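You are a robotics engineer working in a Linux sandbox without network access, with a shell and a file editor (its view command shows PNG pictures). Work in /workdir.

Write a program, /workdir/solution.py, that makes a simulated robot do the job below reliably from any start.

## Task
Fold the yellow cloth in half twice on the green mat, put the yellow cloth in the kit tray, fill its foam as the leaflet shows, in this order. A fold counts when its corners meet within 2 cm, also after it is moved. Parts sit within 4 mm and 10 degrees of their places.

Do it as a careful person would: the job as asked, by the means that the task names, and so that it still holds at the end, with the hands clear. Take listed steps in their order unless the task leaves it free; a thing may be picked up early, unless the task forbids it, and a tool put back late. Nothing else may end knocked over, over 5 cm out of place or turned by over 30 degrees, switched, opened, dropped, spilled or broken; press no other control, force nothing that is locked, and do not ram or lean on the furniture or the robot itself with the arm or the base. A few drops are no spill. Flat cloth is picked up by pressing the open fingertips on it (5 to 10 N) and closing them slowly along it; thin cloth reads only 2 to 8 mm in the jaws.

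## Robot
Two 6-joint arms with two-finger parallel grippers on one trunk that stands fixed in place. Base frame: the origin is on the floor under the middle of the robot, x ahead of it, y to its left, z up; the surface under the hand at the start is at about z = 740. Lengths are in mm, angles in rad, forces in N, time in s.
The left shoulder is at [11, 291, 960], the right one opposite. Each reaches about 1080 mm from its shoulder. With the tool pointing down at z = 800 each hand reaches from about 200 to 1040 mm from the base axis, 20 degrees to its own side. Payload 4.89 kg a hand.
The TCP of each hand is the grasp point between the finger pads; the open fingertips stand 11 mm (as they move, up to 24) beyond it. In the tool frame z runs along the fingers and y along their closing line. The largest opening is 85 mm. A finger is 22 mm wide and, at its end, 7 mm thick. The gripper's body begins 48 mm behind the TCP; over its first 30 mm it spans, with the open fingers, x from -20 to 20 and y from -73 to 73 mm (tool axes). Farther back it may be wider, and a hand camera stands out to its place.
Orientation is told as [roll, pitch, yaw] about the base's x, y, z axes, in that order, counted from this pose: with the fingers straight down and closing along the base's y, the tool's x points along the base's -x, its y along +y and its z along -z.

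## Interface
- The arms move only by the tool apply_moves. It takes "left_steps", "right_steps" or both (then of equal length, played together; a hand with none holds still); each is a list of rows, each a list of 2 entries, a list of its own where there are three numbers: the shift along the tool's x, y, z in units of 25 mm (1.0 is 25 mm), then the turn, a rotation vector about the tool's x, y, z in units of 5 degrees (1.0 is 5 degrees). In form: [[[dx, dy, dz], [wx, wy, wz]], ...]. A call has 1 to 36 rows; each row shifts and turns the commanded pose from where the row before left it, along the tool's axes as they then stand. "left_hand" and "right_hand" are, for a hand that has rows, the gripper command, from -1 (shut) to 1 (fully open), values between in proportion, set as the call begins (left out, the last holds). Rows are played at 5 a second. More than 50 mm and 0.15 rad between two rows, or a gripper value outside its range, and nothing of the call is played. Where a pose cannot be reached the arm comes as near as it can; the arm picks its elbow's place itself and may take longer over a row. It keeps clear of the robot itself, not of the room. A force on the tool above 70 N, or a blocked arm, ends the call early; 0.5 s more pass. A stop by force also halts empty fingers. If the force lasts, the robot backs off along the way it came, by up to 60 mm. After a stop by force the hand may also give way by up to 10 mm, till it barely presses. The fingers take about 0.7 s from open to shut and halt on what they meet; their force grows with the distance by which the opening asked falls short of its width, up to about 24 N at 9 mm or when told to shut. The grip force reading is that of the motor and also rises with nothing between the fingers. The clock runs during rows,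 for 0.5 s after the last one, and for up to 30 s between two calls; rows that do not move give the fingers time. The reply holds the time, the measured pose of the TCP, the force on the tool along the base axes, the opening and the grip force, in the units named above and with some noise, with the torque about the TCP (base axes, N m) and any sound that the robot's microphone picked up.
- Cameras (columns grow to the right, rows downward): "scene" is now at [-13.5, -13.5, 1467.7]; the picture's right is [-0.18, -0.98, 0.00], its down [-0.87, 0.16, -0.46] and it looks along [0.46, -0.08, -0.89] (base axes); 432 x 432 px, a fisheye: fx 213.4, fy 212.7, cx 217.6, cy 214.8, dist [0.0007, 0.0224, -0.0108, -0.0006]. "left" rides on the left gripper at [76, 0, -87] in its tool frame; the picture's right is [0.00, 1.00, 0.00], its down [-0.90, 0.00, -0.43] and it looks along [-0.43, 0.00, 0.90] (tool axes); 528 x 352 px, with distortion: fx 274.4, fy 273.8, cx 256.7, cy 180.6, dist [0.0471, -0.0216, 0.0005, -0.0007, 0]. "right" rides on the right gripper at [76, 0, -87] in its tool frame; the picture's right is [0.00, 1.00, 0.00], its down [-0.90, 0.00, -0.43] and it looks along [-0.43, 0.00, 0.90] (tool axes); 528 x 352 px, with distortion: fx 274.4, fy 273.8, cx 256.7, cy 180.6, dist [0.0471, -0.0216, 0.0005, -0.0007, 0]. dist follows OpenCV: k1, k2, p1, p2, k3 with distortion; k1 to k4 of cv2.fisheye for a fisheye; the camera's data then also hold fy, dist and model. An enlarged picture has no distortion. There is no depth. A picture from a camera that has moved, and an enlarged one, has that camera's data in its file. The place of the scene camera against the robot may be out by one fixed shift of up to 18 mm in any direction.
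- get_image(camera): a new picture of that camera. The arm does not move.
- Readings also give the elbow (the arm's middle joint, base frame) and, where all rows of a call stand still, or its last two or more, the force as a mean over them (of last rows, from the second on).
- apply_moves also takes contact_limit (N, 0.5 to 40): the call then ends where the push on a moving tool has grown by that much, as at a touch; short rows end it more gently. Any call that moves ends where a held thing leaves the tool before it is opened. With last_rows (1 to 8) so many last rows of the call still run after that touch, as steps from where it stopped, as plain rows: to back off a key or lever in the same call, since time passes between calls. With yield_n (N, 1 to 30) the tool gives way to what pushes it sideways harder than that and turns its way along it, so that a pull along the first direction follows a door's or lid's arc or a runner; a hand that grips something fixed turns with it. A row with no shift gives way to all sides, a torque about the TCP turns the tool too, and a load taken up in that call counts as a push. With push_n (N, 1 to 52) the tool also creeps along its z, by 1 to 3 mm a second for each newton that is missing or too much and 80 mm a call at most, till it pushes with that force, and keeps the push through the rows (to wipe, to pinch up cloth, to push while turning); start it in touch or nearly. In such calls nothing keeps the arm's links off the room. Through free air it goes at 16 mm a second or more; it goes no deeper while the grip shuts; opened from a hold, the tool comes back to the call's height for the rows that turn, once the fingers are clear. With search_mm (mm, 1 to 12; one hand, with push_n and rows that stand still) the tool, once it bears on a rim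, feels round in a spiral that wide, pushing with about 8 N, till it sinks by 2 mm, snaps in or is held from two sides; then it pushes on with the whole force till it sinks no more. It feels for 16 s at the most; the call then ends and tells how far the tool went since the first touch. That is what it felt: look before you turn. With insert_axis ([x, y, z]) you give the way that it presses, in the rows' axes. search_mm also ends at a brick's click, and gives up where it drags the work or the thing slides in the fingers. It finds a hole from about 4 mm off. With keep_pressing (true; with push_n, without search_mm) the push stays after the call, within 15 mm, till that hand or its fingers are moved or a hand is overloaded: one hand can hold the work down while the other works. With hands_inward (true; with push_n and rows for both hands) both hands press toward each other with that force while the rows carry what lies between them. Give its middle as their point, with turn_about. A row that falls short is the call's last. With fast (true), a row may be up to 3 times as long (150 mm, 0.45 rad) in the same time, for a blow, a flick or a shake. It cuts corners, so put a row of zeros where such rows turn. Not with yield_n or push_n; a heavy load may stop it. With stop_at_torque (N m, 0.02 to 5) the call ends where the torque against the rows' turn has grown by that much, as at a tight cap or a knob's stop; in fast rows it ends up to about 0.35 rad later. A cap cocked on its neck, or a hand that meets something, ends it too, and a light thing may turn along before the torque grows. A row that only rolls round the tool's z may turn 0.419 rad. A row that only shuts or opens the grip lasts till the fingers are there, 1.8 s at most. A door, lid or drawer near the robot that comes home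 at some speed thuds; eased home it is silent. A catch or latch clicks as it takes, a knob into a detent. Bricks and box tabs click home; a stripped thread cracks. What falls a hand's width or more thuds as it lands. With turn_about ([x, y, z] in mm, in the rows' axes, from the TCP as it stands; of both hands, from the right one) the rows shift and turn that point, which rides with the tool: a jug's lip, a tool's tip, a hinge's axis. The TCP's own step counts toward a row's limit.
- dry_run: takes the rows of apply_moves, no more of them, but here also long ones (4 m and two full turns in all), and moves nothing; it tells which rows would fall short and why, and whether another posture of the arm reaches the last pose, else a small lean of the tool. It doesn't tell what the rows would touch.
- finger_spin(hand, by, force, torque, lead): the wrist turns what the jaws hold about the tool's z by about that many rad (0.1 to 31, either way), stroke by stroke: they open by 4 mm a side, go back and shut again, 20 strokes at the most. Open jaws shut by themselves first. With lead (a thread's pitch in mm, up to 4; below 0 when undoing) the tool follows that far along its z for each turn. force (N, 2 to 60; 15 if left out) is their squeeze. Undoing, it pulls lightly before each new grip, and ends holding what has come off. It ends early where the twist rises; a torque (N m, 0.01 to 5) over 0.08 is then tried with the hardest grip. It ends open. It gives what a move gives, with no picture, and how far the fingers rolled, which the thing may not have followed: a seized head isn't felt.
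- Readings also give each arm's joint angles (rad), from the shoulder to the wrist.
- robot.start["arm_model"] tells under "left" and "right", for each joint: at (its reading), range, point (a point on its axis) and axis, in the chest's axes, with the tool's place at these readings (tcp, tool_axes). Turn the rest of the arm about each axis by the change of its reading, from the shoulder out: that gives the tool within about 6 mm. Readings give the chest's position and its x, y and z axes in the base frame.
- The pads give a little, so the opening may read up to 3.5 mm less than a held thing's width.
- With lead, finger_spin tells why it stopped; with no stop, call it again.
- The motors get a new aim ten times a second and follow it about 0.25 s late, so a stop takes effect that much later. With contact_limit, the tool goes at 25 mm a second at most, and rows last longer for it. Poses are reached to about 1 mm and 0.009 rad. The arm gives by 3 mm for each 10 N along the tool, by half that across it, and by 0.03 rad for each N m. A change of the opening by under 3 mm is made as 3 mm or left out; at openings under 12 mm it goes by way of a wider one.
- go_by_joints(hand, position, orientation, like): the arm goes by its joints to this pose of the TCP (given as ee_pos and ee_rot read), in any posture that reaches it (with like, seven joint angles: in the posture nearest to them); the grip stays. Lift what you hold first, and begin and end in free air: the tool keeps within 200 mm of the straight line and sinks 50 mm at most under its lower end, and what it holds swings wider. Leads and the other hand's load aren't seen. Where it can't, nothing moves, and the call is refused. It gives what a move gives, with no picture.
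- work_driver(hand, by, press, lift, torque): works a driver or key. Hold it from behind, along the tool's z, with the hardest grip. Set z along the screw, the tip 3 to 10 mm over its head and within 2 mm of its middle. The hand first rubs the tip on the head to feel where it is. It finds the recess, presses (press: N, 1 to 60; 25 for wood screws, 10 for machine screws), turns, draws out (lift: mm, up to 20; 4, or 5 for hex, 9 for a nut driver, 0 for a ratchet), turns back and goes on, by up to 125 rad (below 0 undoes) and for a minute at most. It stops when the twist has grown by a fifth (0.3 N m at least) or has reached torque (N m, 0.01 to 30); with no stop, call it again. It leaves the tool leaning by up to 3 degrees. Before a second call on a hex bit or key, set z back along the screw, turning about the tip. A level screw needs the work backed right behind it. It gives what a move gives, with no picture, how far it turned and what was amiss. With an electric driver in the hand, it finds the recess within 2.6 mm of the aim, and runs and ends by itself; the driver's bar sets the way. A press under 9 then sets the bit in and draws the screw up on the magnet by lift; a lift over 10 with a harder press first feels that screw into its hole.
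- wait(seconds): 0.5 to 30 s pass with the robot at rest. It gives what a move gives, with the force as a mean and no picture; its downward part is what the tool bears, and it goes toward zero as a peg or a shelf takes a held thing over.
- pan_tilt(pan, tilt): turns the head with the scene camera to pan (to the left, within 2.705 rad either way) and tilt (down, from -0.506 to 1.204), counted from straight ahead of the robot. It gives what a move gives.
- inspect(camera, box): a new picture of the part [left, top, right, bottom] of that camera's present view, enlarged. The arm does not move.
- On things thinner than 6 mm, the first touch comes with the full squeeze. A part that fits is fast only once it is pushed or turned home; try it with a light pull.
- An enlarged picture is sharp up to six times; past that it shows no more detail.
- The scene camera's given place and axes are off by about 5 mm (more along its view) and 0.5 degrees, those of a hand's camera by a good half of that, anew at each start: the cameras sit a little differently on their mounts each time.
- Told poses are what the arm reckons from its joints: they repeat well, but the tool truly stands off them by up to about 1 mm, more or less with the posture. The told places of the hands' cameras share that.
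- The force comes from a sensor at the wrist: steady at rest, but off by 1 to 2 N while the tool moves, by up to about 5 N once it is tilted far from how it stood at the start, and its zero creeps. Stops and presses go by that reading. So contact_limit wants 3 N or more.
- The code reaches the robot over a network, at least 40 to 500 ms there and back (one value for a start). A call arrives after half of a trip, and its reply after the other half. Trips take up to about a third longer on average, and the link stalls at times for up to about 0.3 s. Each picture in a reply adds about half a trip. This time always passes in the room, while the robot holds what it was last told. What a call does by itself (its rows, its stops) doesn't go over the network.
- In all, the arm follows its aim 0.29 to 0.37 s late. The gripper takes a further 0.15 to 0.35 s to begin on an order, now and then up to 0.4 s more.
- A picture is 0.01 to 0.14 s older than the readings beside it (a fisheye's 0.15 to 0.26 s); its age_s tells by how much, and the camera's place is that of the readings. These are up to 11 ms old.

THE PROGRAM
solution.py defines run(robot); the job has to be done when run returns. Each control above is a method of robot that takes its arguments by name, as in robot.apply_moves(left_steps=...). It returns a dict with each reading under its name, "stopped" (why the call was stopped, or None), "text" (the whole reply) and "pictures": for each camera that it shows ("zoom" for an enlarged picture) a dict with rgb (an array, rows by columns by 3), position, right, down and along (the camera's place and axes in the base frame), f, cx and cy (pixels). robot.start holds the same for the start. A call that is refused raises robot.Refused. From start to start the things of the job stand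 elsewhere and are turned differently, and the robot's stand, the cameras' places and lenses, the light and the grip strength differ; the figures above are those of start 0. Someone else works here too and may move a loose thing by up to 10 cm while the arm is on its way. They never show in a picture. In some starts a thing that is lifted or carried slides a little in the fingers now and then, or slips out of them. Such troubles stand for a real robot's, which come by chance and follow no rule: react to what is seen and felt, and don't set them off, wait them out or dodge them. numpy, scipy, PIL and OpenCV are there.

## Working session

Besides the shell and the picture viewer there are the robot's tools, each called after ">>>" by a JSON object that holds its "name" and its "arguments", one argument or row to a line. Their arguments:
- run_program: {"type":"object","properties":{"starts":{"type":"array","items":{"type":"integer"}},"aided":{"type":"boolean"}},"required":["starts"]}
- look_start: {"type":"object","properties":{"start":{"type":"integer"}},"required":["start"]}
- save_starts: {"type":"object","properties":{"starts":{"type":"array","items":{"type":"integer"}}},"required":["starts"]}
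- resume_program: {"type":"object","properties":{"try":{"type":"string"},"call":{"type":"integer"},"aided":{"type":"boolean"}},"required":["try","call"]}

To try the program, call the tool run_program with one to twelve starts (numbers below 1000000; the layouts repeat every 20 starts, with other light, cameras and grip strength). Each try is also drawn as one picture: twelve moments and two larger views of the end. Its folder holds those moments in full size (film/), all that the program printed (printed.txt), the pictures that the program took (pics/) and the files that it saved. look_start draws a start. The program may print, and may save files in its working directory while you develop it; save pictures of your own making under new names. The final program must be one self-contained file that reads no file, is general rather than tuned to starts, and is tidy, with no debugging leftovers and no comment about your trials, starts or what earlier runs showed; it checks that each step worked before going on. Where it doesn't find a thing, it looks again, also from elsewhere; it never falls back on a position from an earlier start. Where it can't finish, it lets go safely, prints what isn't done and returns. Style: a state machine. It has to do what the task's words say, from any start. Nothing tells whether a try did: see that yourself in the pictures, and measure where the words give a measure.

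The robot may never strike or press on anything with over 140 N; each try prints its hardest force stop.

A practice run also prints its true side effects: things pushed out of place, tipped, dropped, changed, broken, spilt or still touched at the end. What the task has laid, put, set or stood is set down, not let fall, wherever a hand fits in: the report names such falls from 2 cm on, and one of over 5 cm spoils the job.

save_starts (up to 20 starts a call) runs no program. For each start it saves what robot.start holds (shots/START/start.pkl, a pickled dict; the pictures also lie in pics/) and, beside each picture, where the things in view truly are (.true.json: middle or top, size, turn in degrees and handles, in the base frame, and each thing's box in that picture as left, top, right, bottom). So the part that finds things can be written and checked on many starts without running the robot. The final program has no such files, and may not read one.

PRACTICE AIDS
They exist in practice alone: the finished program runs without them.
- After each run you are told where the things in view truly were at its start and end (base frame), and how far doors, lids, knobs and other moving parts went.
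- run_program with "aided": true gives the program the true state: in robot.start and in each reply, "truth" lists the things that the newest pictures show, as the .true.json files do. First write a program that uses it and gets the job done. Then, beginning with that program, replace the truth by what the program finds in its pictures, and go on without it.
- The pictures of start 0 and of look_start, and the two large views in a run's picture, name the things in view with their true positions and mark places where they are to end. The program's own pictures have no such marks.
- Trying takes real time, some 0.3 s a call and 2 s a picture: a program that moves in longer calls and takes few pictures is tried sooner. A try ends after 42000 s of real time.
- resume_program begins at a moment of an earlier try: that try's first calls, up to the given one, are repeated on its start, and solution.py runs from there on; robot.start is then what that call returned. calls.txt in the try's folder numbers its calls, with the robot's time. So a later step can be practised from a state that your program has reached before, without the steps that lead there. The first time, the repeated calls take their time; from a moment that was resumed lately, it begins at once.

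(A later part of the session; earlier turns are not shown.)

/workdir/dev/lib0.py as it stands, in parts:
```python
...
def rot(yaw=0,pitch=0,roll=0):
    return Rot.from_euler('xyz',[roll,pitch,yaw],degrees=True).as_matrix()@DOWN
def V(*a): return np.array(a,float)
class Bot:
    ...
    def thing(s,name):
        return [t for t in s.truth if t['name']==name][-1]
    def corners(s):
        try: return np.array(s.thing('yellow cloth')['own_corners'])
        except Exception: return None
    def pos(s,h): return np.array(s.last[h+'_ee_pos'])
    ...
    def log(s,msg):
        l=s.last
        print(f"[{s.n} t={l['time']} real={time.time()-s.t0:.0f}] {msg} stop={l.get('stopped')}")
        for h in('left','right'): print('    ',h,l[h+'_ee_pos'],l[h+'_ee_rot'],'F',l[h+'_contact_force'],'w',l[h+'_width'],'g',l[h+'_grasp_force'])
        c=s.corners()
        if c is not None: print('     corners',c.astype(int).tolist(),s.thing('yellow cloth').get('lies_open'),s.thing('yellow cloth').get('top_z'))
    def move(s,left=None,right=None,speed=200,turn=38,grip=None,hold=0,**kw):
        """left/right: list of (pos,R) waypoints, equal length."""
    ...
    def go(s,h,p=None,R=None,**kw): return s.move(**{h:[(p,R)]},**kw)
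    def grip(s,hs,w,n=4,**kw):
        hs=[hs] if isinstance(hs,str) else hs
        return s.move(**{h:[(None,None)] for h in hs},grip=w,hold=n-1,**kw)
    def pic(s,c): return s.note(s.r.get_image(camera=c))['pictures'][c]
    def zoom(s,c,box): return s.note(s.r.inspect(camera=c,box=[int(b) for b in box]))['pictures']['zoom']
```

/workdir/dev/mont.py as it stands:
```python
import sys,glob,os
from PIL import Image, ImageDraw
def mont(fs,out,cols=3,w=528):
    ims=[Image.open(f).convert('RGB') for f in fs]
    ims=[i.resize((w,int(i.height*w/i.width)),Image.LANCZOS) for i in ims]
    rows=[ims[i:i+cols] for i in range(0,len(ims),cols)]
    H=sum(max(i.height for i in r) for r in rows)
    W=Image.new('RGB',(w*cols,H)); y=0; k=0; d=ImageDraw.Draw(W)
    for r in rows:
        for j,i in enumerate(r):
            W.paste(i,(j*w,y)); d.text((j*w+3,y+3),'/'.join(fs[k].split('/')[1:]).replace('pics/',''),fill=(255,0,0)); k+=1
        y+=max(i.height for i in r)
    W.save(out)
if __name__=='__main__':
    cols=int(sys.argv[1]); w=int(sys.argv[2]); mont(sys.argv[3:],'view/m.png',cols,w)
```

View /workdir/view/m.png

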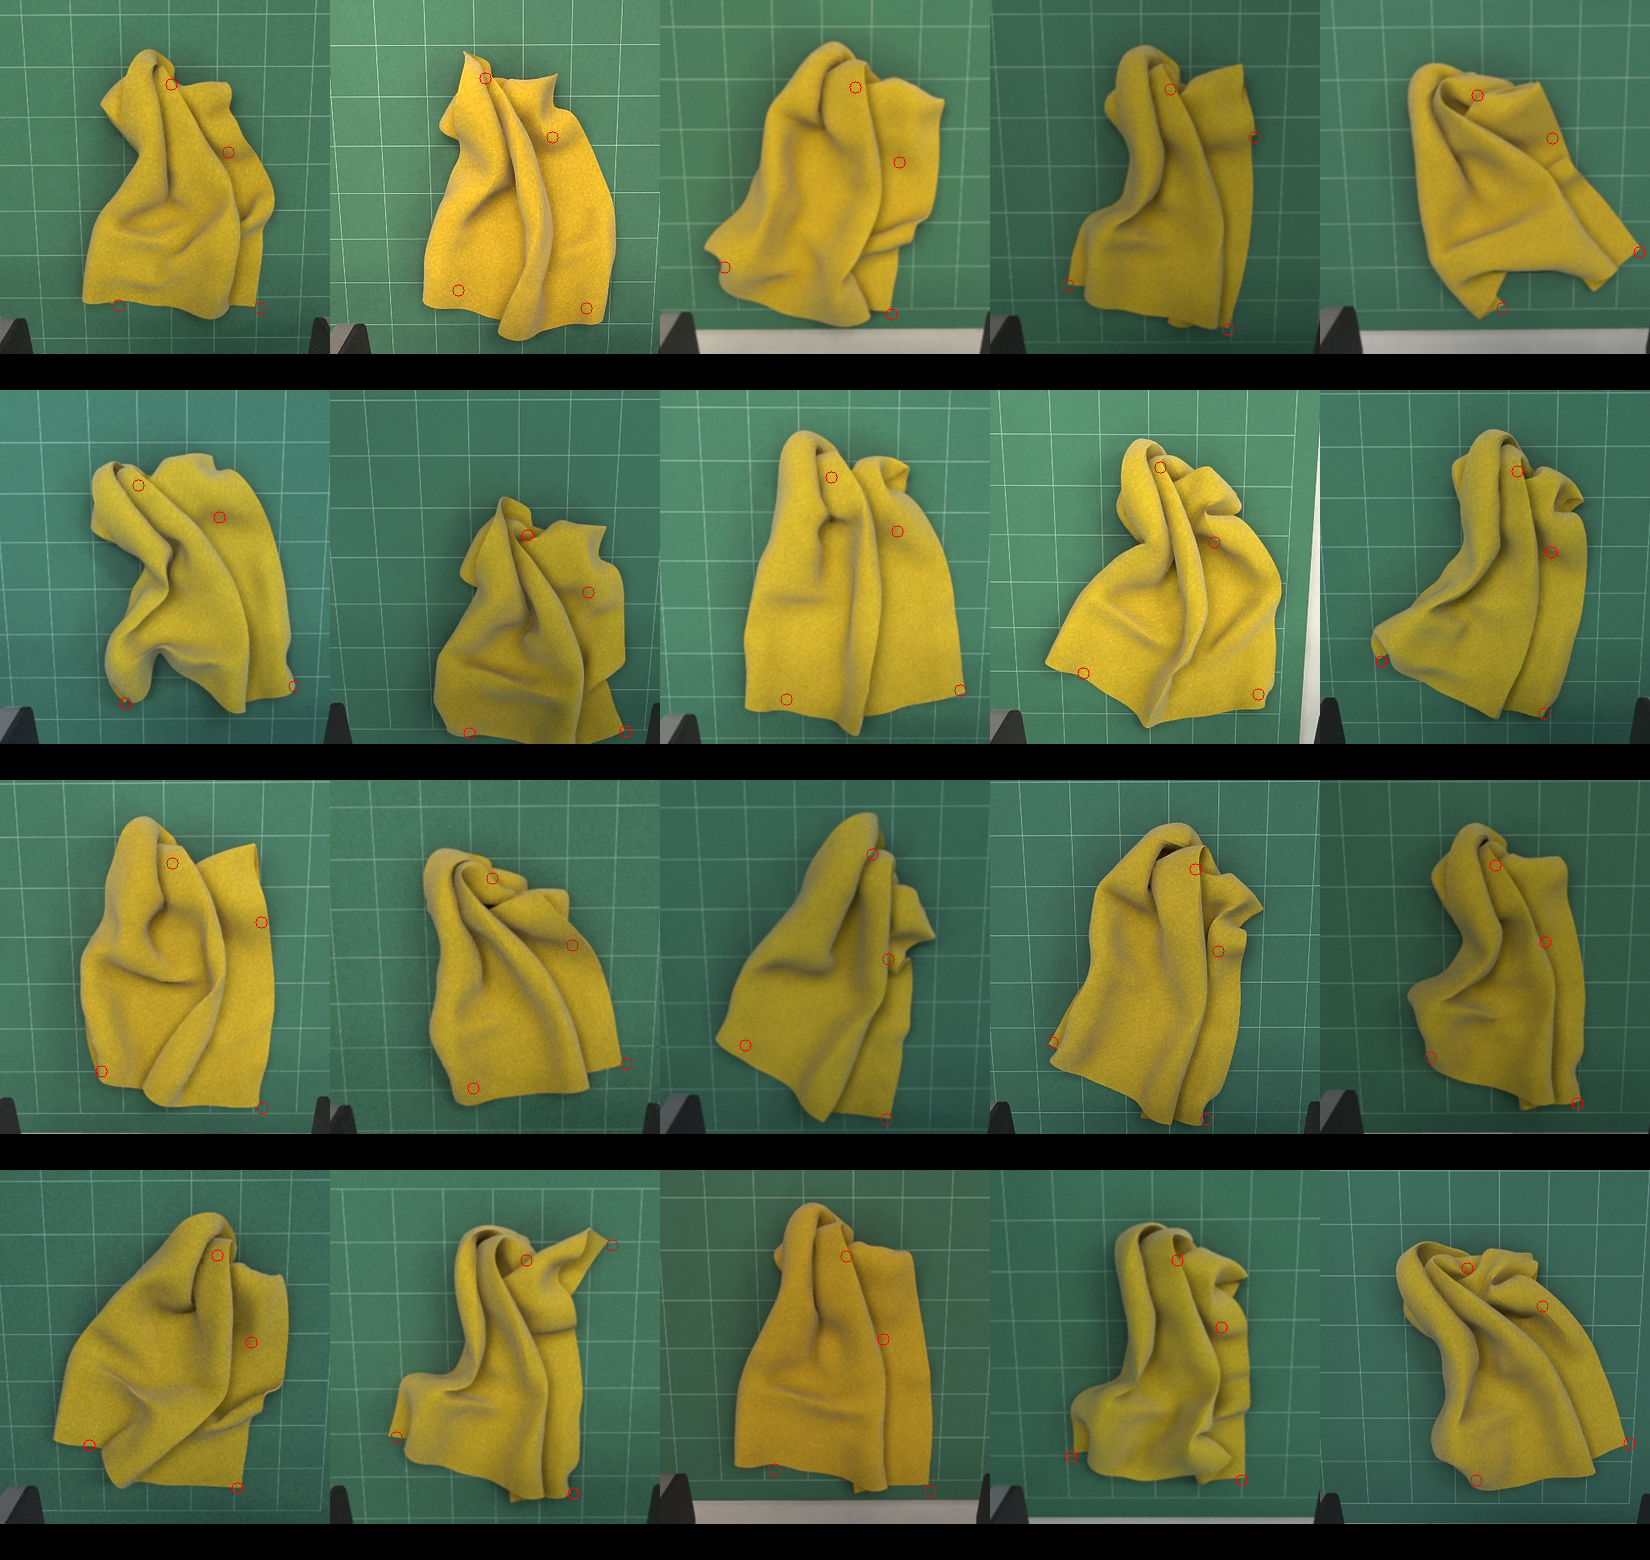

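View /workdir/view/m2.png

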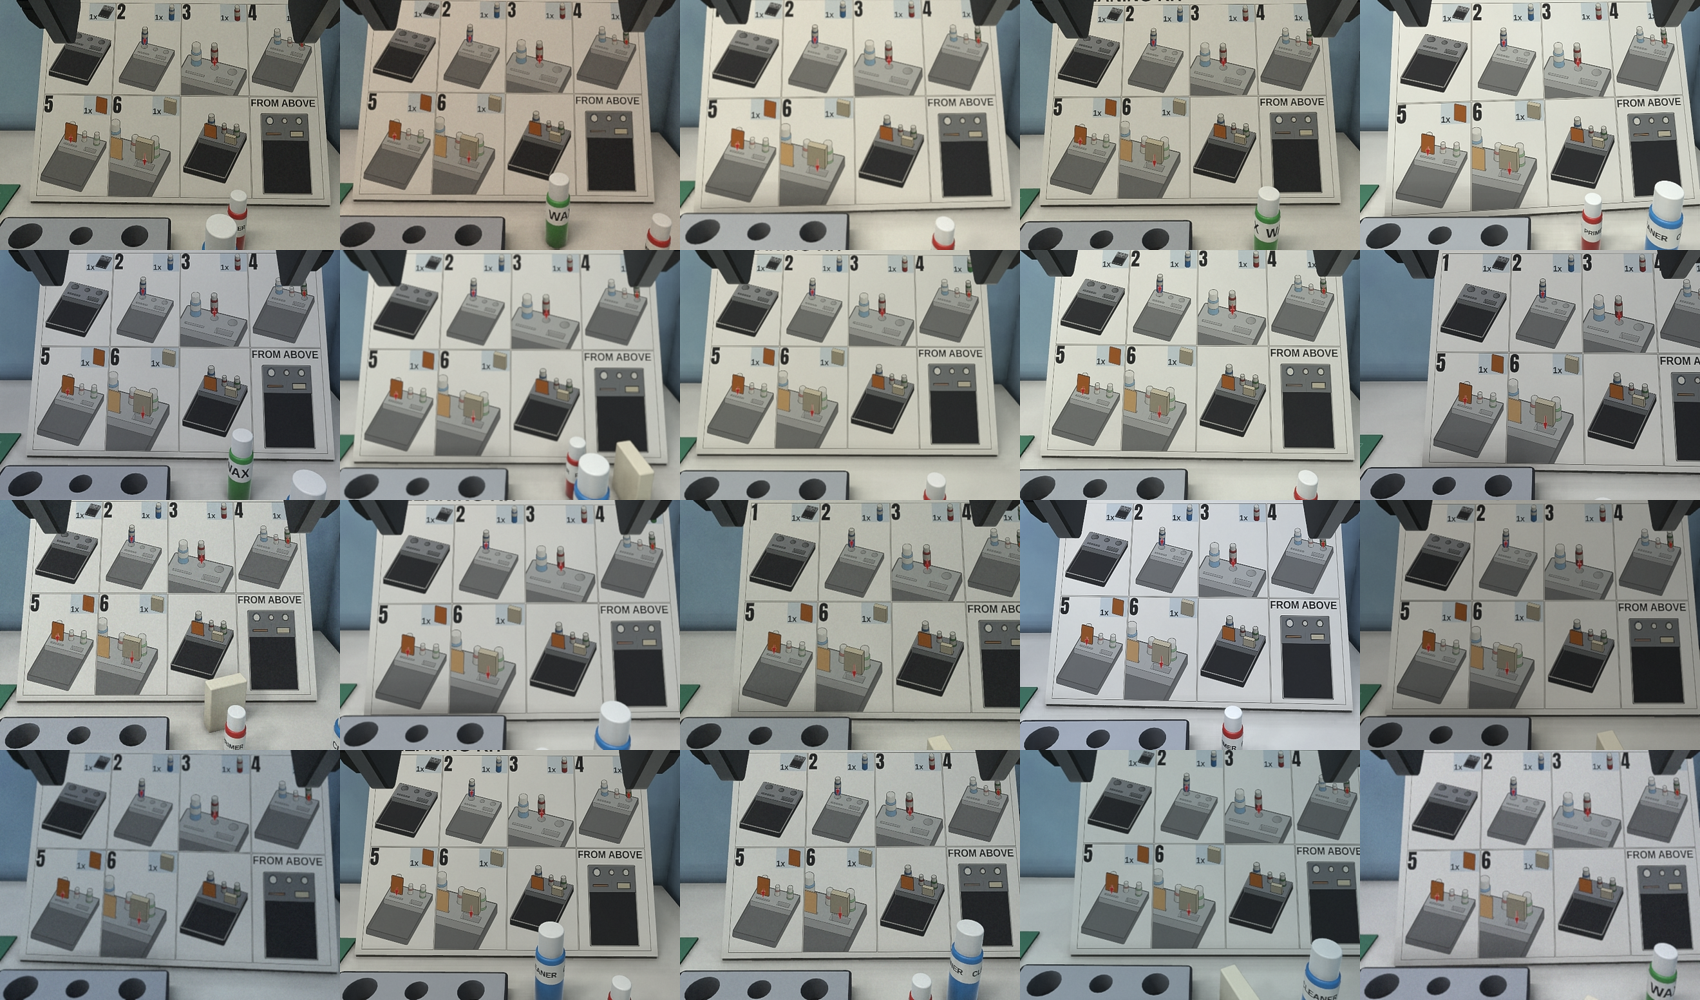

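```bash
cd /workdir
cat > dev/vis0.py <<'EOF'
def project(p,X):
    d=np.asarray(X,float)-p['position']; z=d@p['along']; x=d@p['right']/z; y=d@p['down']/z
    m=p.get('model')
    if m=='radial':
        k1,k2,p1,p2,k3=p['dist']; r2=np.minimum(x*x+y*y,2.0); g=1+k1*r2+k2*r2**2+k3*r2**3
        x,y=x*g+2*p1*x*y+p2*(r2+2*x*x), y*g+p1*(r2+2*y*y)+2*p2*x*y
    elif m=='fisheye':
        r=np.hypot(x,y)+1e-9; t=np.arctan(r); k=p['dist']
        g=t*(1+k[0]*t**2+k[1]*t**4+k[2]*t**6+k[3]*t**8)/r; x,y=x*g,y*g
    return np.stack([np.where(z>1,p['cx']+p['f']*x,-1e4),p['cy']+p.get('fy',p['f'])*y],-1)
def ortho(p,c,half,z,res=1.0):
    n=int(2*half/res); a=half-res*np.arange(n)
    X=np.stack(np.broadcast_arrays(c[0]+a[:,None],c[1]+a[None,:],z),-1)
    u=project(p,X).astype(np.float32)
    return cv2.remap(p['rgb'],u[...,0],u[...,1],cv2.INTER_LINEAR)
def outline(p,c,half=260,z=746,name=None,marks=None):
    o=ortho(p,c,half,z); f=cv2.GaussianBlur(o,(0,0),1).astype(float)+1
    m=((f[...,0]>0.85*f[...,1])&(f[...,0]<1.5*f[...,1])&(f[...,2]<0.66*f[...,1])&(f[...,1]>25)).astype(np.uint8)
    cs,_=cv2.findContours(m,cv2.RETR_EXTERNAL,cv2.CHAIN_APPROX_NONE); k=max(cs,key=cv2.contourArea)[:,0]
    if name:
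        for q in (marks if marks is not None else []): cv2.circle(o,(int(round(c[1]+half-q[1])),int(round(c[0]+half-q[0]))),4,(255,0,0),1)
        cv2.imwrite(name+'.png',o[...,::-1])
    return np.stack([c[0]+half-k[:,1],c[1]+half-k[:,0]],-1).astype(float)
def unit(v): return np.asarray(v,float)/np.linalg.norm(v)
def extreme(P,d): return P[np.argmax(P@np.asarray(d))]
def P3(p,z): return V(p[0],p[1],z)
def look(b,c,name,right=None,z=1020):
    b.move(left=[(V(c[0]+30,c[1],z),rot(0,15))],right=right,grip={'left':85},speed=240)
    p=b.pic('left'); b.log(name)
    return outline(p,c,220,name=name,marks=b.corners())
def pinch(b,hs,z=765,n=6,force=7):
    for h in hs: b.go(h,P3(b.pos(h),z),contact_limit=4)
    b.grip(hs,0,n=n,push_n=force)
EOF
cat > dev/e3.py <<'EOF'
def run(robot):
    b=Bot(robot); ce=np.array(b.thing('yellow cloth')['centre'])
    P=look(b,ce,'o0',right=[(V(500,-250,950),rot(0))]); mat=np.array(b.thing('green mat')['top'])
    yc=mat[1]-90
    tip=extreme(P,[-1,0]); near=P[P[:,0]<tip[0]+70].mean(0); g=near+[8,0]
    b.go('left',P3(g,840),rot(0),grip=70)
    b.go('left',P3(g,785)); pinch(b,['left']); b.log('pinched')
    far=P[:,0].max(); d=V(690-far,yc-20-P[:,1].mean())
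    b.move(left=[(P3(g,785),None),(P3(g+d,785),None),(P3(g+d,778),None)],speed=120)
    b.grip('left',60); b.go('left',P3(g+d,870))
    P=look(b,P.mean(0)+d,'o1')
    A=extreme(P,[1,1.0])+[-12,-14]; B=extreme(P,[1,-1.2])+[-12,14]
    print(A,B)
    b.move(left=[(P3(A,830),rot(-90,-15))],right=[(P3(B,830),rot(90,-15))],grip=35); b.log('above')
    b.move(left=[(P3(A+[0,6],785),None)],right=[(P3(B-[0,6],785),None)]); b.log('above')
    pinch(b,['left','right']); b.log('pinched')
    b.pic('left'); b.pic('right')
    x=mat[0]-170
    b.move(left=[(P3(A,900),None),(V(x,yc+85,1060),None)],right=[(P3(B,900),None),(V(x,yc-85,1060),None)]); b.log('up')
    for k in range(2):
        b.move(left=[(V(x,yc+125,1060),None)],right=[(V(x,yc-125,1060),None)],contact_limit=3+k,speed=25); b.log('stretch')
    b.zoom('scene',list(project(robot.start['pictures']['scene'],V(x,yc,930))[[0,1,0,1]]+[-60,-60,60,60]))
    yl,yr=b.pos('left')[1]-3,b.pos('right')[1]+3
    path=[(x-30,1030),(x+40,960),(x+200,820),(x+280,785),(x+285,776)]
    b.move(left=[(V(a,yl,z),None) for a,z in path],right=[(V(a,yr,z),None) for a,z in path],speed=150); b.log('laid')
    b.grip(['left','right'],35)
    b.move(left=[(b.pos('left')+[0,0,80],None)],right=[(b.pos('right')+[0,0,80],None)])
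    P=look(b,V(x+160,yc),'o2',right=[(V(550,-250,950),rot(0))])
EOF
cat dev/lib0.py dev/vis0.py dev/e3.py > solution.py
```

```text
(no output)
```

>>> {"name": "run_program", "arguments": {
  "starts": [0,3,7,18],
  "aided": true
}}

```text
start 0: the program ran to its end; ended at 54 s after 27 calls; force stops 0; side effects: none; picture: runs/007_start0/film.png
truly, at the start (base frame, mm): yellow cloth middle [771.0, 245.0, 759.0], its own corners [[745.0, 285.0, 748.0], [690.0, 237.0, 745.0], [881.0, 188.0, 745.0], [884.0, 318.0, 745.0]], 31% lying open; green mat top [775.0, 180.0, 744.0], turned 90.0 degrees; kit tray top [680.0, -190.0, 744.0], turned -90.0 degrees; blue spray bottle middle [791.0, -335.0, 789.0], turned -42.0 degrees; red primer bottle middle [868.0, -366.0, 774.0], turned -27.0 degrees; green wax tube middle [481.0, -212.0, 780.0], turned 6.0 degrees; pocket squeegee middle [609.0, -345.0, 789.0], turned -90.0 degrees; felt block middle [708.0, -438.0, 770.0], turned 129.0 degrees; kit tray middle [730.0, -190.0, 755.0], turned -90.0 degrees
truly, at the end (base frame, mm): yellow cloth middle [704.0, 184.0, 754.0], its own corners [[634.0, 246.0, 749.0], [549.0, 115.0, 741.0], [620.0, 253.0, 749.0], [908.0, 218.0, 753.0]], 44% lying open; green mat top [775.0, 180.0, 744.0], turned 90.0 degrees; kit tray top [680.0, -190.0, 744.0], turned -90.0 degrees; blue spray bottle middle [791.0, -335.0, 789.0], turned -42.0 degrees; green wax tube middle [481.0, -212.0, 780.0], turned 6.0 degrees; pocket squeegee middle [609.0, -345.0, 789.0], turned -90.0 degrees; felt block middle [708.0, -438.0, 770.0], turned 129.0 degrees; kit tray middle [730.0, -190.0, 755.0], turned -90.0 degrees
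 [629, 232, 745]] 0.32 792.0
[625.3 208. ] [676.3  63. ]
[12 t=24.4 real=75] above stop=None
     left [625.7, 208.1, 830.5] [0.005, -0.262, -1.572] F [0.8, 0.0, 1.1] w 35.2 g 0.0
     right [675.4, 63.6, 830.1] [-0.002, -0.263, 1.576] F [0.2, -1.0, 0.9] w 35.2 g 0.0
     corners [[519, 115, 757], [480, 55, 741], [663, 107, 745], [629, 232, 745]] 0.32 792.0
[13 t=25.5 real=77] above stop=None
     left [625.3, 213.4, 784.7] [0.002, -0.262, -1.571] F [0.9, 0.8, 0.9] w 35.2 g 0.0
     right [676.8, 56.9, 784.8] [-0.002, -0.265, 1.574] F [0.2, -0.9, 1.3] w 35.2 g 0.0
     corners [[519, 115, 758], [480, 55, 741], [663, 107, 745], [629, 232, 745]] 0.32 792.0
[16 t=35.3 real=114] pinched stop=None
     left [625.2, 213.3, 770.3] [-0.001, -0.262, -1.571] F [0.0, 0.4, 5.8] w 2.3 g 4.7
     right [677.0, 59.6, 771.4] [-0.002, -0.262, 1.574] F [-1.6, -4.0, 6.9] w 0.0 g 18.2
     corners [[516, 122, 752], [479, 54, 741], [662, 108, 745], [633, 231, 745]] 0.33 789.0
[19 t=38.3 real=128] up stop=None
     left [604.1, 174.4, 1058.2] [0.002, -0.26, -1.571] F [1.1, 0.2, -0.2] w 2.3 g 4.7
     right [604.9, 3.9, 1056.8] [-0.003, -0.265, 1.574] F [0.3, -1.1, 0.9] w 0.0 g 18.7
     corners [[614, 227, 780], [529, 104, 741], [650, 270, 780], [612, 191, 1033]] 0.17 1037.0
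[20 t=40.8 real=135] stretch stop=None
     left [605.4, 214.6, 1060.3] [0.002, -0.262, -1.571] F [0.8, -0.1, 0.1] w 2.3 g 4.6
     right [604.2, -34.3, 1060.2] [-0.002, -0.265, 1.574] F [0.8, -0.7, 1.4] w 0.0 g 18.3
     corners [[622, 222, 774], [531, 102, 741], [591, 260, 765], [613, 232, 1035]] 0.18 1039.0
[21 t=41.8 real=138] stretch stop=None
     left [605.3, 215.6, 1060.2] [0.0, -0.262, -1.571] F [1.1, -0.2, 0.2] w 2.3 g 4.8
     right [605.2, -35.6, 1059.9] [-0.002, -0.265, 1.574] F [0.1, -1.0, 0.9] w 0.0 g 18.3
     corners [[618, 219, 773], [531, 102, 741], [585, 254, 765], [613, 232, 1035]] 0.19 1039.0
[23 t=46.5 real=154] laid stop=None
     left [890.1, 212.1, 777.2] [0.0, -0.262, -1.571] F [0.1, 1.2, 4.5] w 3.7 g 7.5
     right [890.8, -31.9, 777.1] [-0.002, -0.265, 1.574] F [-0.3, -1.2, 1.4] w 0.0 g 18.4
     corners [[634, 246, 749], [549, 115, 741], [620, 253, 749], [899, 229, 752]] 0.43 788.0
[27 t=53.8 real=167] o2 stop=None
     left [792.7, 90.2, 1020.2] [-0.007, 0.256, -0.002] F [-1.1, 0.0, 0.3] w 84.9 g 0.0
     right [549.5, -251.0, 950.4] [0.0, -0.002, 0.004] F [1.4, 0.3, 0.0] w 34.7 g 0.0
     corners [[634, 246, 749], [549, 115, 741], [620, 253, 749], [908, 218, 753]] 0.44 788.0

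start 3: the program ran to its end; ended at 55 s after 27 calls; force stops 0; side effects: none; picture: runs/007_start3/film.png
truly, at the start (base frame, mm): yellow cloth middle [759.0, 264.0, 759.0], its own corners [[721.0, 332.0, 761.0], [681.0, 264.0, 745.0], [849.0, 171.0, 746.0], [891.0, 317.0, 745.0]], 32% lying open; green mat top [725.0, 180.0, 744.0], turned 90.0 degrees; kit tray top [630.0, -190.0, 744.0], turned -90.0 degrees; blue spray bottle middle [647.0, -431.0, 789.0], turned -131.0 degrees; red primer bottle middle [664.0, -379.0, 774.0], turned -6.0 degrees; green wax tube middle [808.0, -374.0, 780.0], turned 58.0 degrees; pocket squeegee middle [559.0, -345.0, 789.0], turned -90.0 degrees; felt block middle [470.0, -422.0, 770.0], turned -134.0 degrees; kit tray middle [680.0, -190.0, 755.0], turned -90.0 degrees
truly, at the end (base frame, mm): yellow cloth middle [721.0, 85.0, 750.0], its own corners [[564.0, 189.0, 745.0], [594.0, -56.0, 745.0], [842.0, 6.0, 745.0], [843.0, 220.0, 750.0]], 80% lying open; green mat top [725.0, 180.0, 744.0], turned 90.0 degrees; kit tray top [630.0, -190.0, 744.0], turned -90.0 degrees; blue spray bottle middle [647.0, -431.0, 789.0], turned -131.0 degrees; red primer bottle middle [664.0, -379.0, 774.0], turned -6.0 degrees; pocket squeegee middle [559.0, -345.0, 789.0], turned -90.0 degrees; felt block middle [470.0, -422.0, 770.0], turned -134.0 degrees; kit tray middle [680.0, -190.0, 755.0], turned -90.0 degrees; cleaning kit leaflet middle [984.0, -285.0, 873.0], turned -90.0 degrees
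7, 127, 741], [679, 90, 746], [622, 234, 745]] 0.28 789.0
[13 t=28.3 real=91] above stop=None
     left [643.4, 194.3, 785.3] [-0.005, -0.262, -1.571] F [0.7, -0.4, 1.0] w 35.3 g 0.1
     right [663.2, 96.1, 786.3] [-0.002, -0.263, 1.571] F [-0.5, 0.6, 0.0] w 35.5 g 0.1
     corners [[507, 132, 761], [487, 127, 741], [679, 90, 746], [622, 234, 745]] 0.28 789.0
[16 t=35.1 real=116] pinched stop=None
     left [643.2, 194.7, 772.4] [-0.005, -0.261, -1.571] F [-1.4, 1.9, 6.4] w 2.4 g 37.5
     right [663.2, 96.2, 771.3] [0.0, -0.262, 1.571] F [-1.3, -2.0, 6.7] w 2.4 g 38.2
     corners [[509, 136, 758], [485, 127, 741], [663, 93, 747], [619, 232, 745]] 0.27 788.0
[19 t=38.9 real=134] up stop=None
     left [554.0, 173.9, 1057.9] [-0.005, -0.267, -1.571] F [1.0, -4.8, 0.8] w 1.9 g 37.9
     right [553.4, 6.2, 1056.3] [0.0, -0.265, 1.571] F [0.3, 5.1, -0.3] w 2.4 g 37.2
     corners [[621, 159, 762], [533, -51, 782], [576, 13, 1033], [580, 203, 1010]] 0.15 1045.0
[20 t=40.1 real=139] stretch stop=stopped in row 3 (left hand): the force on the tool changed by as much as was asked; the commanded pose now lies on the row's line, as far along as the tool got
     left [554.5, 175.1, 1058.8] [-0.005, -0.264, -1.571] F [1.4, -1.6, 0.3] w 1.9 g 38.0
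     right [553.9, 4.0, 1056.7] [0.0, -0.263, 1.571] F [0.1, 2.5, 0.0] w 2.4 g 38.0
     corners [[579, 192, 760], [549, -53, 782], [576, 13, 1035], [529, 199, 1008]] 0.13 1045.0
[21 t=41.4 real=144] stretch stop=stopped in row 3 (left hand): the force on the tool changed by as much as was asked; the commanded pose now lies on the row's line, as far along as the tool got
     left [555.6, 176.6, 1057.5] [-0.005, -0.264, -1.571] F [0.4, -2.5, 1.3] w 1.9 g 38.1
     right [554.3, 3.1, 1056.2] [0.0, -0.263, 1.571] F [-0.3, 2.9, 0.0] w 2.4 g 38.0
     corners [[572, 193, 756], [563, -49, 780], [576, 11, 1034], [527, 200, 1009]] 0.12 1045.0
[23 t=46.4 real=165] laid stop=None
     left [840.5, 175.0, 777.9] [-0.003, -0.262, -1.571] F [1.4, 0.0, 3.6] w 1.9 g 37.7
     right [841.1, 4.6, 776.1] [0.002, -0.263, 1.569] F [-0.7, 1.5, 1.0] w 2.4 g 38.2
     corners [[564, 189, 745], [594, -56, 745], [842, 6, 745], [815, 204, 761]] 0.76 771.0
[27 t=54.4 real=179] o2 stop=None
     left [745.6, 89.1, 1020.9] [0.0, 0.265, -0.005] F [0.0, -0.4, 1.2] w 85.2 g 0.0
     right [551.5, -250.3, 950.1] [-0.002, 0.0, 0.001] F [-0.1, -0.1, 0.0] w 35.3 g 0.0
     corners [[564, 189, 745], [594, -56, 745], [842, 6, 745], [843, 220, 750]] 0.8 772.0

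start 7: the program ran to its end; ended at 50 s after 27 calls; force stops 0; side effects: none; picture: runs/007_start7/film.png
truly, at the start (base frame, mm): yellow cloth middle [765.0, 146.0, 757.0], its own corners [[730.0, 194.0, 753.0], [685.0, 139.0, 745.0], [878.0, 97.0, 745.0], [870.0, 256.0, 746.0]], 40% lying open; green mat top [775.0, 130.0, 744.0], turned 90.0 degrees; kit tray top [680.0, -240.0, 744.0], turned -90.0 degrees; blue spray bottle middle [670.0, -499.0, 789.0], turned -94.0 degrees; red primer bottle middle [824.0, -427.0, 774.0], turned 78.0 degrees; green wax tube middle [504.0, -442.0, 780.0], turned 160.0 degrees; pocket squeegee middle [609.0, -395.0, 789.0], turned -90.0 degrees; felt block middle [756.0, -433.0, 770.0], turned 24.0 degrees; kit tray middle [730.0, -240.0, 755.0], turned -90.0 degrees
truly, at the end (base frame, mm): yellow cloth middle [736.0, -47.0, 753.0], its own corners [[567.0, 50.0, 745.0], [646.0, -127.0, 743.0], [869.0, -62.0, 745.0], [701.0, -102.0, 745.0]], 51% lying open; green mat top [775.0, 130.0, 744.0], turned 90.0 degrees; kit tray top [680.0, -240.0, 744.0], turned -90.0 degrees; blue spray bottle middle [670.0, -499.0, 789.0], turned -94.0 degrees; red primer bottle middle [824.0, -427.0, 774.0], turned 78.0 degrees; green wax tube middle [504.0, -442.0, 780.0], turned 160.0 degrees; pocket squeegee middle [609.0, -395.0, 789.0], turned -90.0 degrees; felt block middle [756.0, -433.0, 770.0], turned 24.0 degrees; kit tray middle [730.0, -240.0, 755.0], turned -90.0 degrees
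 745], [591, 171, 746]] 0.33 795.0
[584.4 157. ] [656.4  12. ]
[12 t=24.1 real=76] above stop=None
     left [582.9, 157.0, 829.5] [-0.004, -0.265, -1.566] F [0.9, 0.3, 0.4] w 35.1 g 0.0
     right [656.9, 11.6, 830.2] [0.0, -0.26, 1.569] F [-0.2, -0.3, 0.2] w 35.6 g 0.1
     corners [[489, 71, 751], [482, 24, 741], [664, 41, 745], [591, 171, 746]] 0.33 795.0
[13 t=25.3 real=77] above stop=None
     left [584.9, 162.4, 785.0] [-0.004, -0.263, -1.566] F [1.2, 0.3, 0.4] w 35.1 g 0.0
     right [656.4, 6.1, 785.1] [-0.002, -0.262, 1.568] F [0.0, 0.1, 0.3] w 35.6 g 0.0
     corners [[489, 71, 751], [482, 24, 741], [664, 41, 745], [591, 171, 746]] 0.33 795.0
[16 t=31.6 real=95] pinched stop=None
     left [585.3, 162.7, 770.8] [-0.001, -0.264, -1.566] F [-0.1, -0.4, 6.6] w 0.0 g 24.7
     right [657.6, 6.1, 773.5] [-0.005, -0.262, 1.569] F [0.7, -0.2, 7.6] w 2.3 g 30.6
     corners [[492, 71, 748], [482, 22, 741], [662, 37, 745], [586, 171, 744]] 0.35 791.0
[19 t=34.6 real=107] up stop=None
     left [605.1, 124.8, 1056.7] [-0.003, -0.262, -1.564] F [0.4, 0.0, -0.1] w 0.0 g 24.3
     right [604.6, -45.0, 1056.5] [0.002, -0.26, 1.567] F [0.2, 1.0, -0.7] w 2.3 g 31.1
     corners [[574, 47, 741], [583, -89, 774], [613, -27, 1004], [701, -14, 856]] 0.14 1043.0
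[20 t=37.3 real=116] stretch stop=None
     left [605.0, 164.2, 1059.9] [-0.003, -0.263, -1.564] F [0.6, 0.3, 0.3] w 0.0 g 24.4
     right [605.7, -84.9, 1060.1] [0.0, -0.26, 1.567] F [-0.1, 0.6, 0.3] w 2.3 g 30.4
     corners [[574, 45, 741], [575, -126, 777], [614, -67, 1008], [682, -91, 852]] 0.13 1047.0
[21 t=38.2 real=120] stretch stop=None
     left [605.5, 165.3, 1060.1] [-0.003, -0.263, -1.564] F [0.8, -0.1, 0.4] w 0.0 g 23.9
     right [604.7, -84.9, 1059.9] [0.0, -0.26, 1.567] F [0.1, 0.5, -0.2] w 2.3 g 30.9
     corners [[574, 45, 741], [573, -126, 777], [613, -67, 1008], [677, -100, 853]] 0.13 1047.0
[23 t=42.8 real=136] laid stop=None
     left [890.6, 162.1, 775.9] [-0.003, -0.263, -1.564] F [0.5, 0.5, 0.5] w 0.0 g 24.7
     right [890.5, -80.5, 778.1] [0.0, -0.262, 1.567] F [-1.1, 0.7, 2.1] w 2.3 g 30.7
     corners [[567, 50, 745], [646, -127, 743], [869, -61, 745], [701, -102, 745]] 0.51 777.0
[27 t=49.6 real=146] o2 stop=None
     left [808.2, 59.4, 994.3] [-0.058, 0.188, -0.246] F [0.8, 0.0, 0.8] w 84.8 g 0.0
     right [575.3, -237.0, 942.3] [0.012, -0.024, 0.118] F [0.0, 0.2, -0.1] w 35.1 g 0.2
     corners [[567, 50, 745], [646, -127, 743], [869, -62, 745], [701, -102, 745]] 0.51 777.0

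start 18: the program ran to its end; ended at 61 s after 27 calls; force stops 0; side effects: none; picture: runs/007_start18/film.png
truly, at the start (base frame, mm): yellow cloth middle [769.0, 206.0, 760.0], its own corners [[748.0, 249.0, 751.0], [694.0, 212.0, 745.0], [862.0, 117.0, 746.0], [885.0, 272.0, 745.0]], 29% lying open; green mat top [725.0, 130.0, 744.0], turned 90.0 degrees; kit tray top [630.0, -240.0, 744.0], turned -90.0 degrees; blue spray bottle middle [773.0, -467.0, 789.0], turned -32.0 degrees; red primer bottle middle [655.0, -404.0, 774.0], turned -2.0 degrees; green wax tube middle [609.0, -531.0, 780.0], turned -107.0 degrees; pocket squeegee middle [559.0, -395.0, 789.0], turned -90.0 degrees; felt block middle [771.0, -387.0, 770.0], turned 23.0 degrees; kit tray middle [680.0, -240.0, 755.0], turned -90.0 degrees
truly, at the end (base frame, mm): yellow cloth middle [682.0, -57.0, 755.0], its own corners [[539.0, 8.0, 753.0], [584.0, -114.0, 741.0], [816.0, -70.0, 745.0], [646.0, -53.0, 745.0]], 37% lying open; green mat top [725.0, 130.0, 744.0], turned 90.0 degrees; kit tray top [630.0, -240.0, 744.0], turned -90.0 degrees; blue spray bottle middle [773.0, -467.0, 789.0], turned -32.0 degrees; red primer bottle middle [655.0, -404.0, 774.0], turned -2.0 degrees; green wax tube middle [609.0, -531.0, 780.0], turned -107.0 degrees; pocket squeegee middle [559.0, -395.0, 789.0], turned -90.0 degrees; felt block middle [771.0, -387.0, 770.0], turned 23.0 degrees; kit tray middle [680.0, -240.0, 755.0], turned -90.0 degrees
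]] 0.35 793.0
[645.5 162. ] [685.5  36. ]
[12 t=30.0 real=105] above stop=None
     left [645.5, 162.3, 830.8] [0.0, -0.258, -1.566] F [-0.6, -0.2, 0.6] w 34.7 g 0.1
     right [685.8, 36.5, 830.3] [-0.002, -0.26, 1.572] F [-0.8, -0.2, -0.1] w 35.2 g 0.1
     corners [[536, 72, 757], [480, -1, 741], [690, 63, 745], [657, 179, 745]] 0.35 793.0
[13 t=31.5 real=106] above stop=None
     left [645.6, 167.8, 785.4] [0.0, -0.258, -1.564] F [-0.3, 0.1, 0.2] w 34.7 g 0.1
     right [685.3, 29.4, 785.3] [-0.002, -0.262, 1.572] F [-0.2, -0.5, 0.8] w 35.2 g 0.0
     corners [[536, 72, 757], [480, -1, 741], [690, 63, 745], [657, 179, 745]] 0.35 793.0
[16 t=38.8 real=132] pinched stop=None
     left [645.7, 167.8, 770.8] [0.001, -0.258, -1.565] F [-1.5, 0.0, 7.8] w 0.0 g 33.3
     right [684.8, 29.9, 772.0] [-0.002, -0.262, 1.571] F [-1.9, -0.4, 6.1] w 9.9 g 41.7
     corners [[536, 71, 756], [482, -1, 741], [689, 62, 745], [647, 179, 744]] 0.34 795.0
[19 t=43.1 real=149] up stop=None
     left [554.8, 124.8, 1057.0] [0.002, -0.256, -1.566] F [-1.2, 0.3, -0.1] w 0.0 g 33.7
     right [555.0, -44.7, 1056.4] [-0.002, -0.262, 1.571] F [0.0, -0.3, -0.4] w 9.1 g 41.5
     corners [[535, 57, 745], [553, -104, 774], [568, -29, 1007], [611, -26, 839]] 0.11 1042.0
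[20 t=46.0 real=161] stretch stop=None
     left [555.0, 164.6, 1061.0] [0.0, -0.258, -1.566] F [-0.8, -0.2, 0.0] w 0.0 g 33.5
     right [554.4, -84.6, 1060.2] [-0.002, -0.26, 1.571] F [-0.1, 0.2, -0.4] w 9.1 g 41.9
     corners [[543, 30, 745], [550, -139, 776], [568, -69, 1011], [611, -59, 841]] 0.12 1046.0
[21 t=47.3 real=165] stretch stop=None
     left [555.0, 164.7, 1060.1] [0.0, -0.258, -1.566] F [-1.1, -0.2, -0.2] w 0.0 g 33.8
     right [555.7, -84.4, 1059.2] [-0.002, -0.26, 1.571] F [-0.2, 0.2, -0.3] w 9.1 g 41.5
     corners [[543, 30, 745], [550, -139, 775], [569, -68, 1010], [614, -55, 841]] 0.12 1045.0
[23 t=52.6 real=184] laid stop=None
     left [840.1, 162.8, 776.4] [-0.002, -0.258, -1.566] F [-1.4, 0.2, 0.4] w 0.0 g 33.0
     right [840.1, -81.6, 776.8] [-0.002, -0.262, 1.571] F [-1.9, -0.1, 1.2] w 9.6 g 42.1
     corners [[539, 8, 754], [584, -114, 741], [812, -69, 745], [646, -53, 745]] 0.37 803.0
[27 t=60.3 real=197] o2 stop=None
     left [745.2, 40.7, 1020.6] [-0.002, 0.258, -0.002] F [-0.1, 0.9, -0.3] w 85.1 g 0.0
     right [549.5, -250.2, 950.1] [0.004, -0.002, 0.003] F [-0.2, 0.6, -0.1] w 35.5 g 0.1
     corners [[539, 8, 753], [584, -114, 741], [816, -70, 745], [646, -53, 745]] 0.37 803.0
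```

```bash
cd /workdir; python3 dev/mont.py 5 330 $(for s in 0 3 7 18; do ls runs/007_start$s/o{0,1,2}.png; ls runs/007_start$s/pics/*_{left,right}.png | sort | tail -3 | head -2; done)
```

```text
(no output)
```

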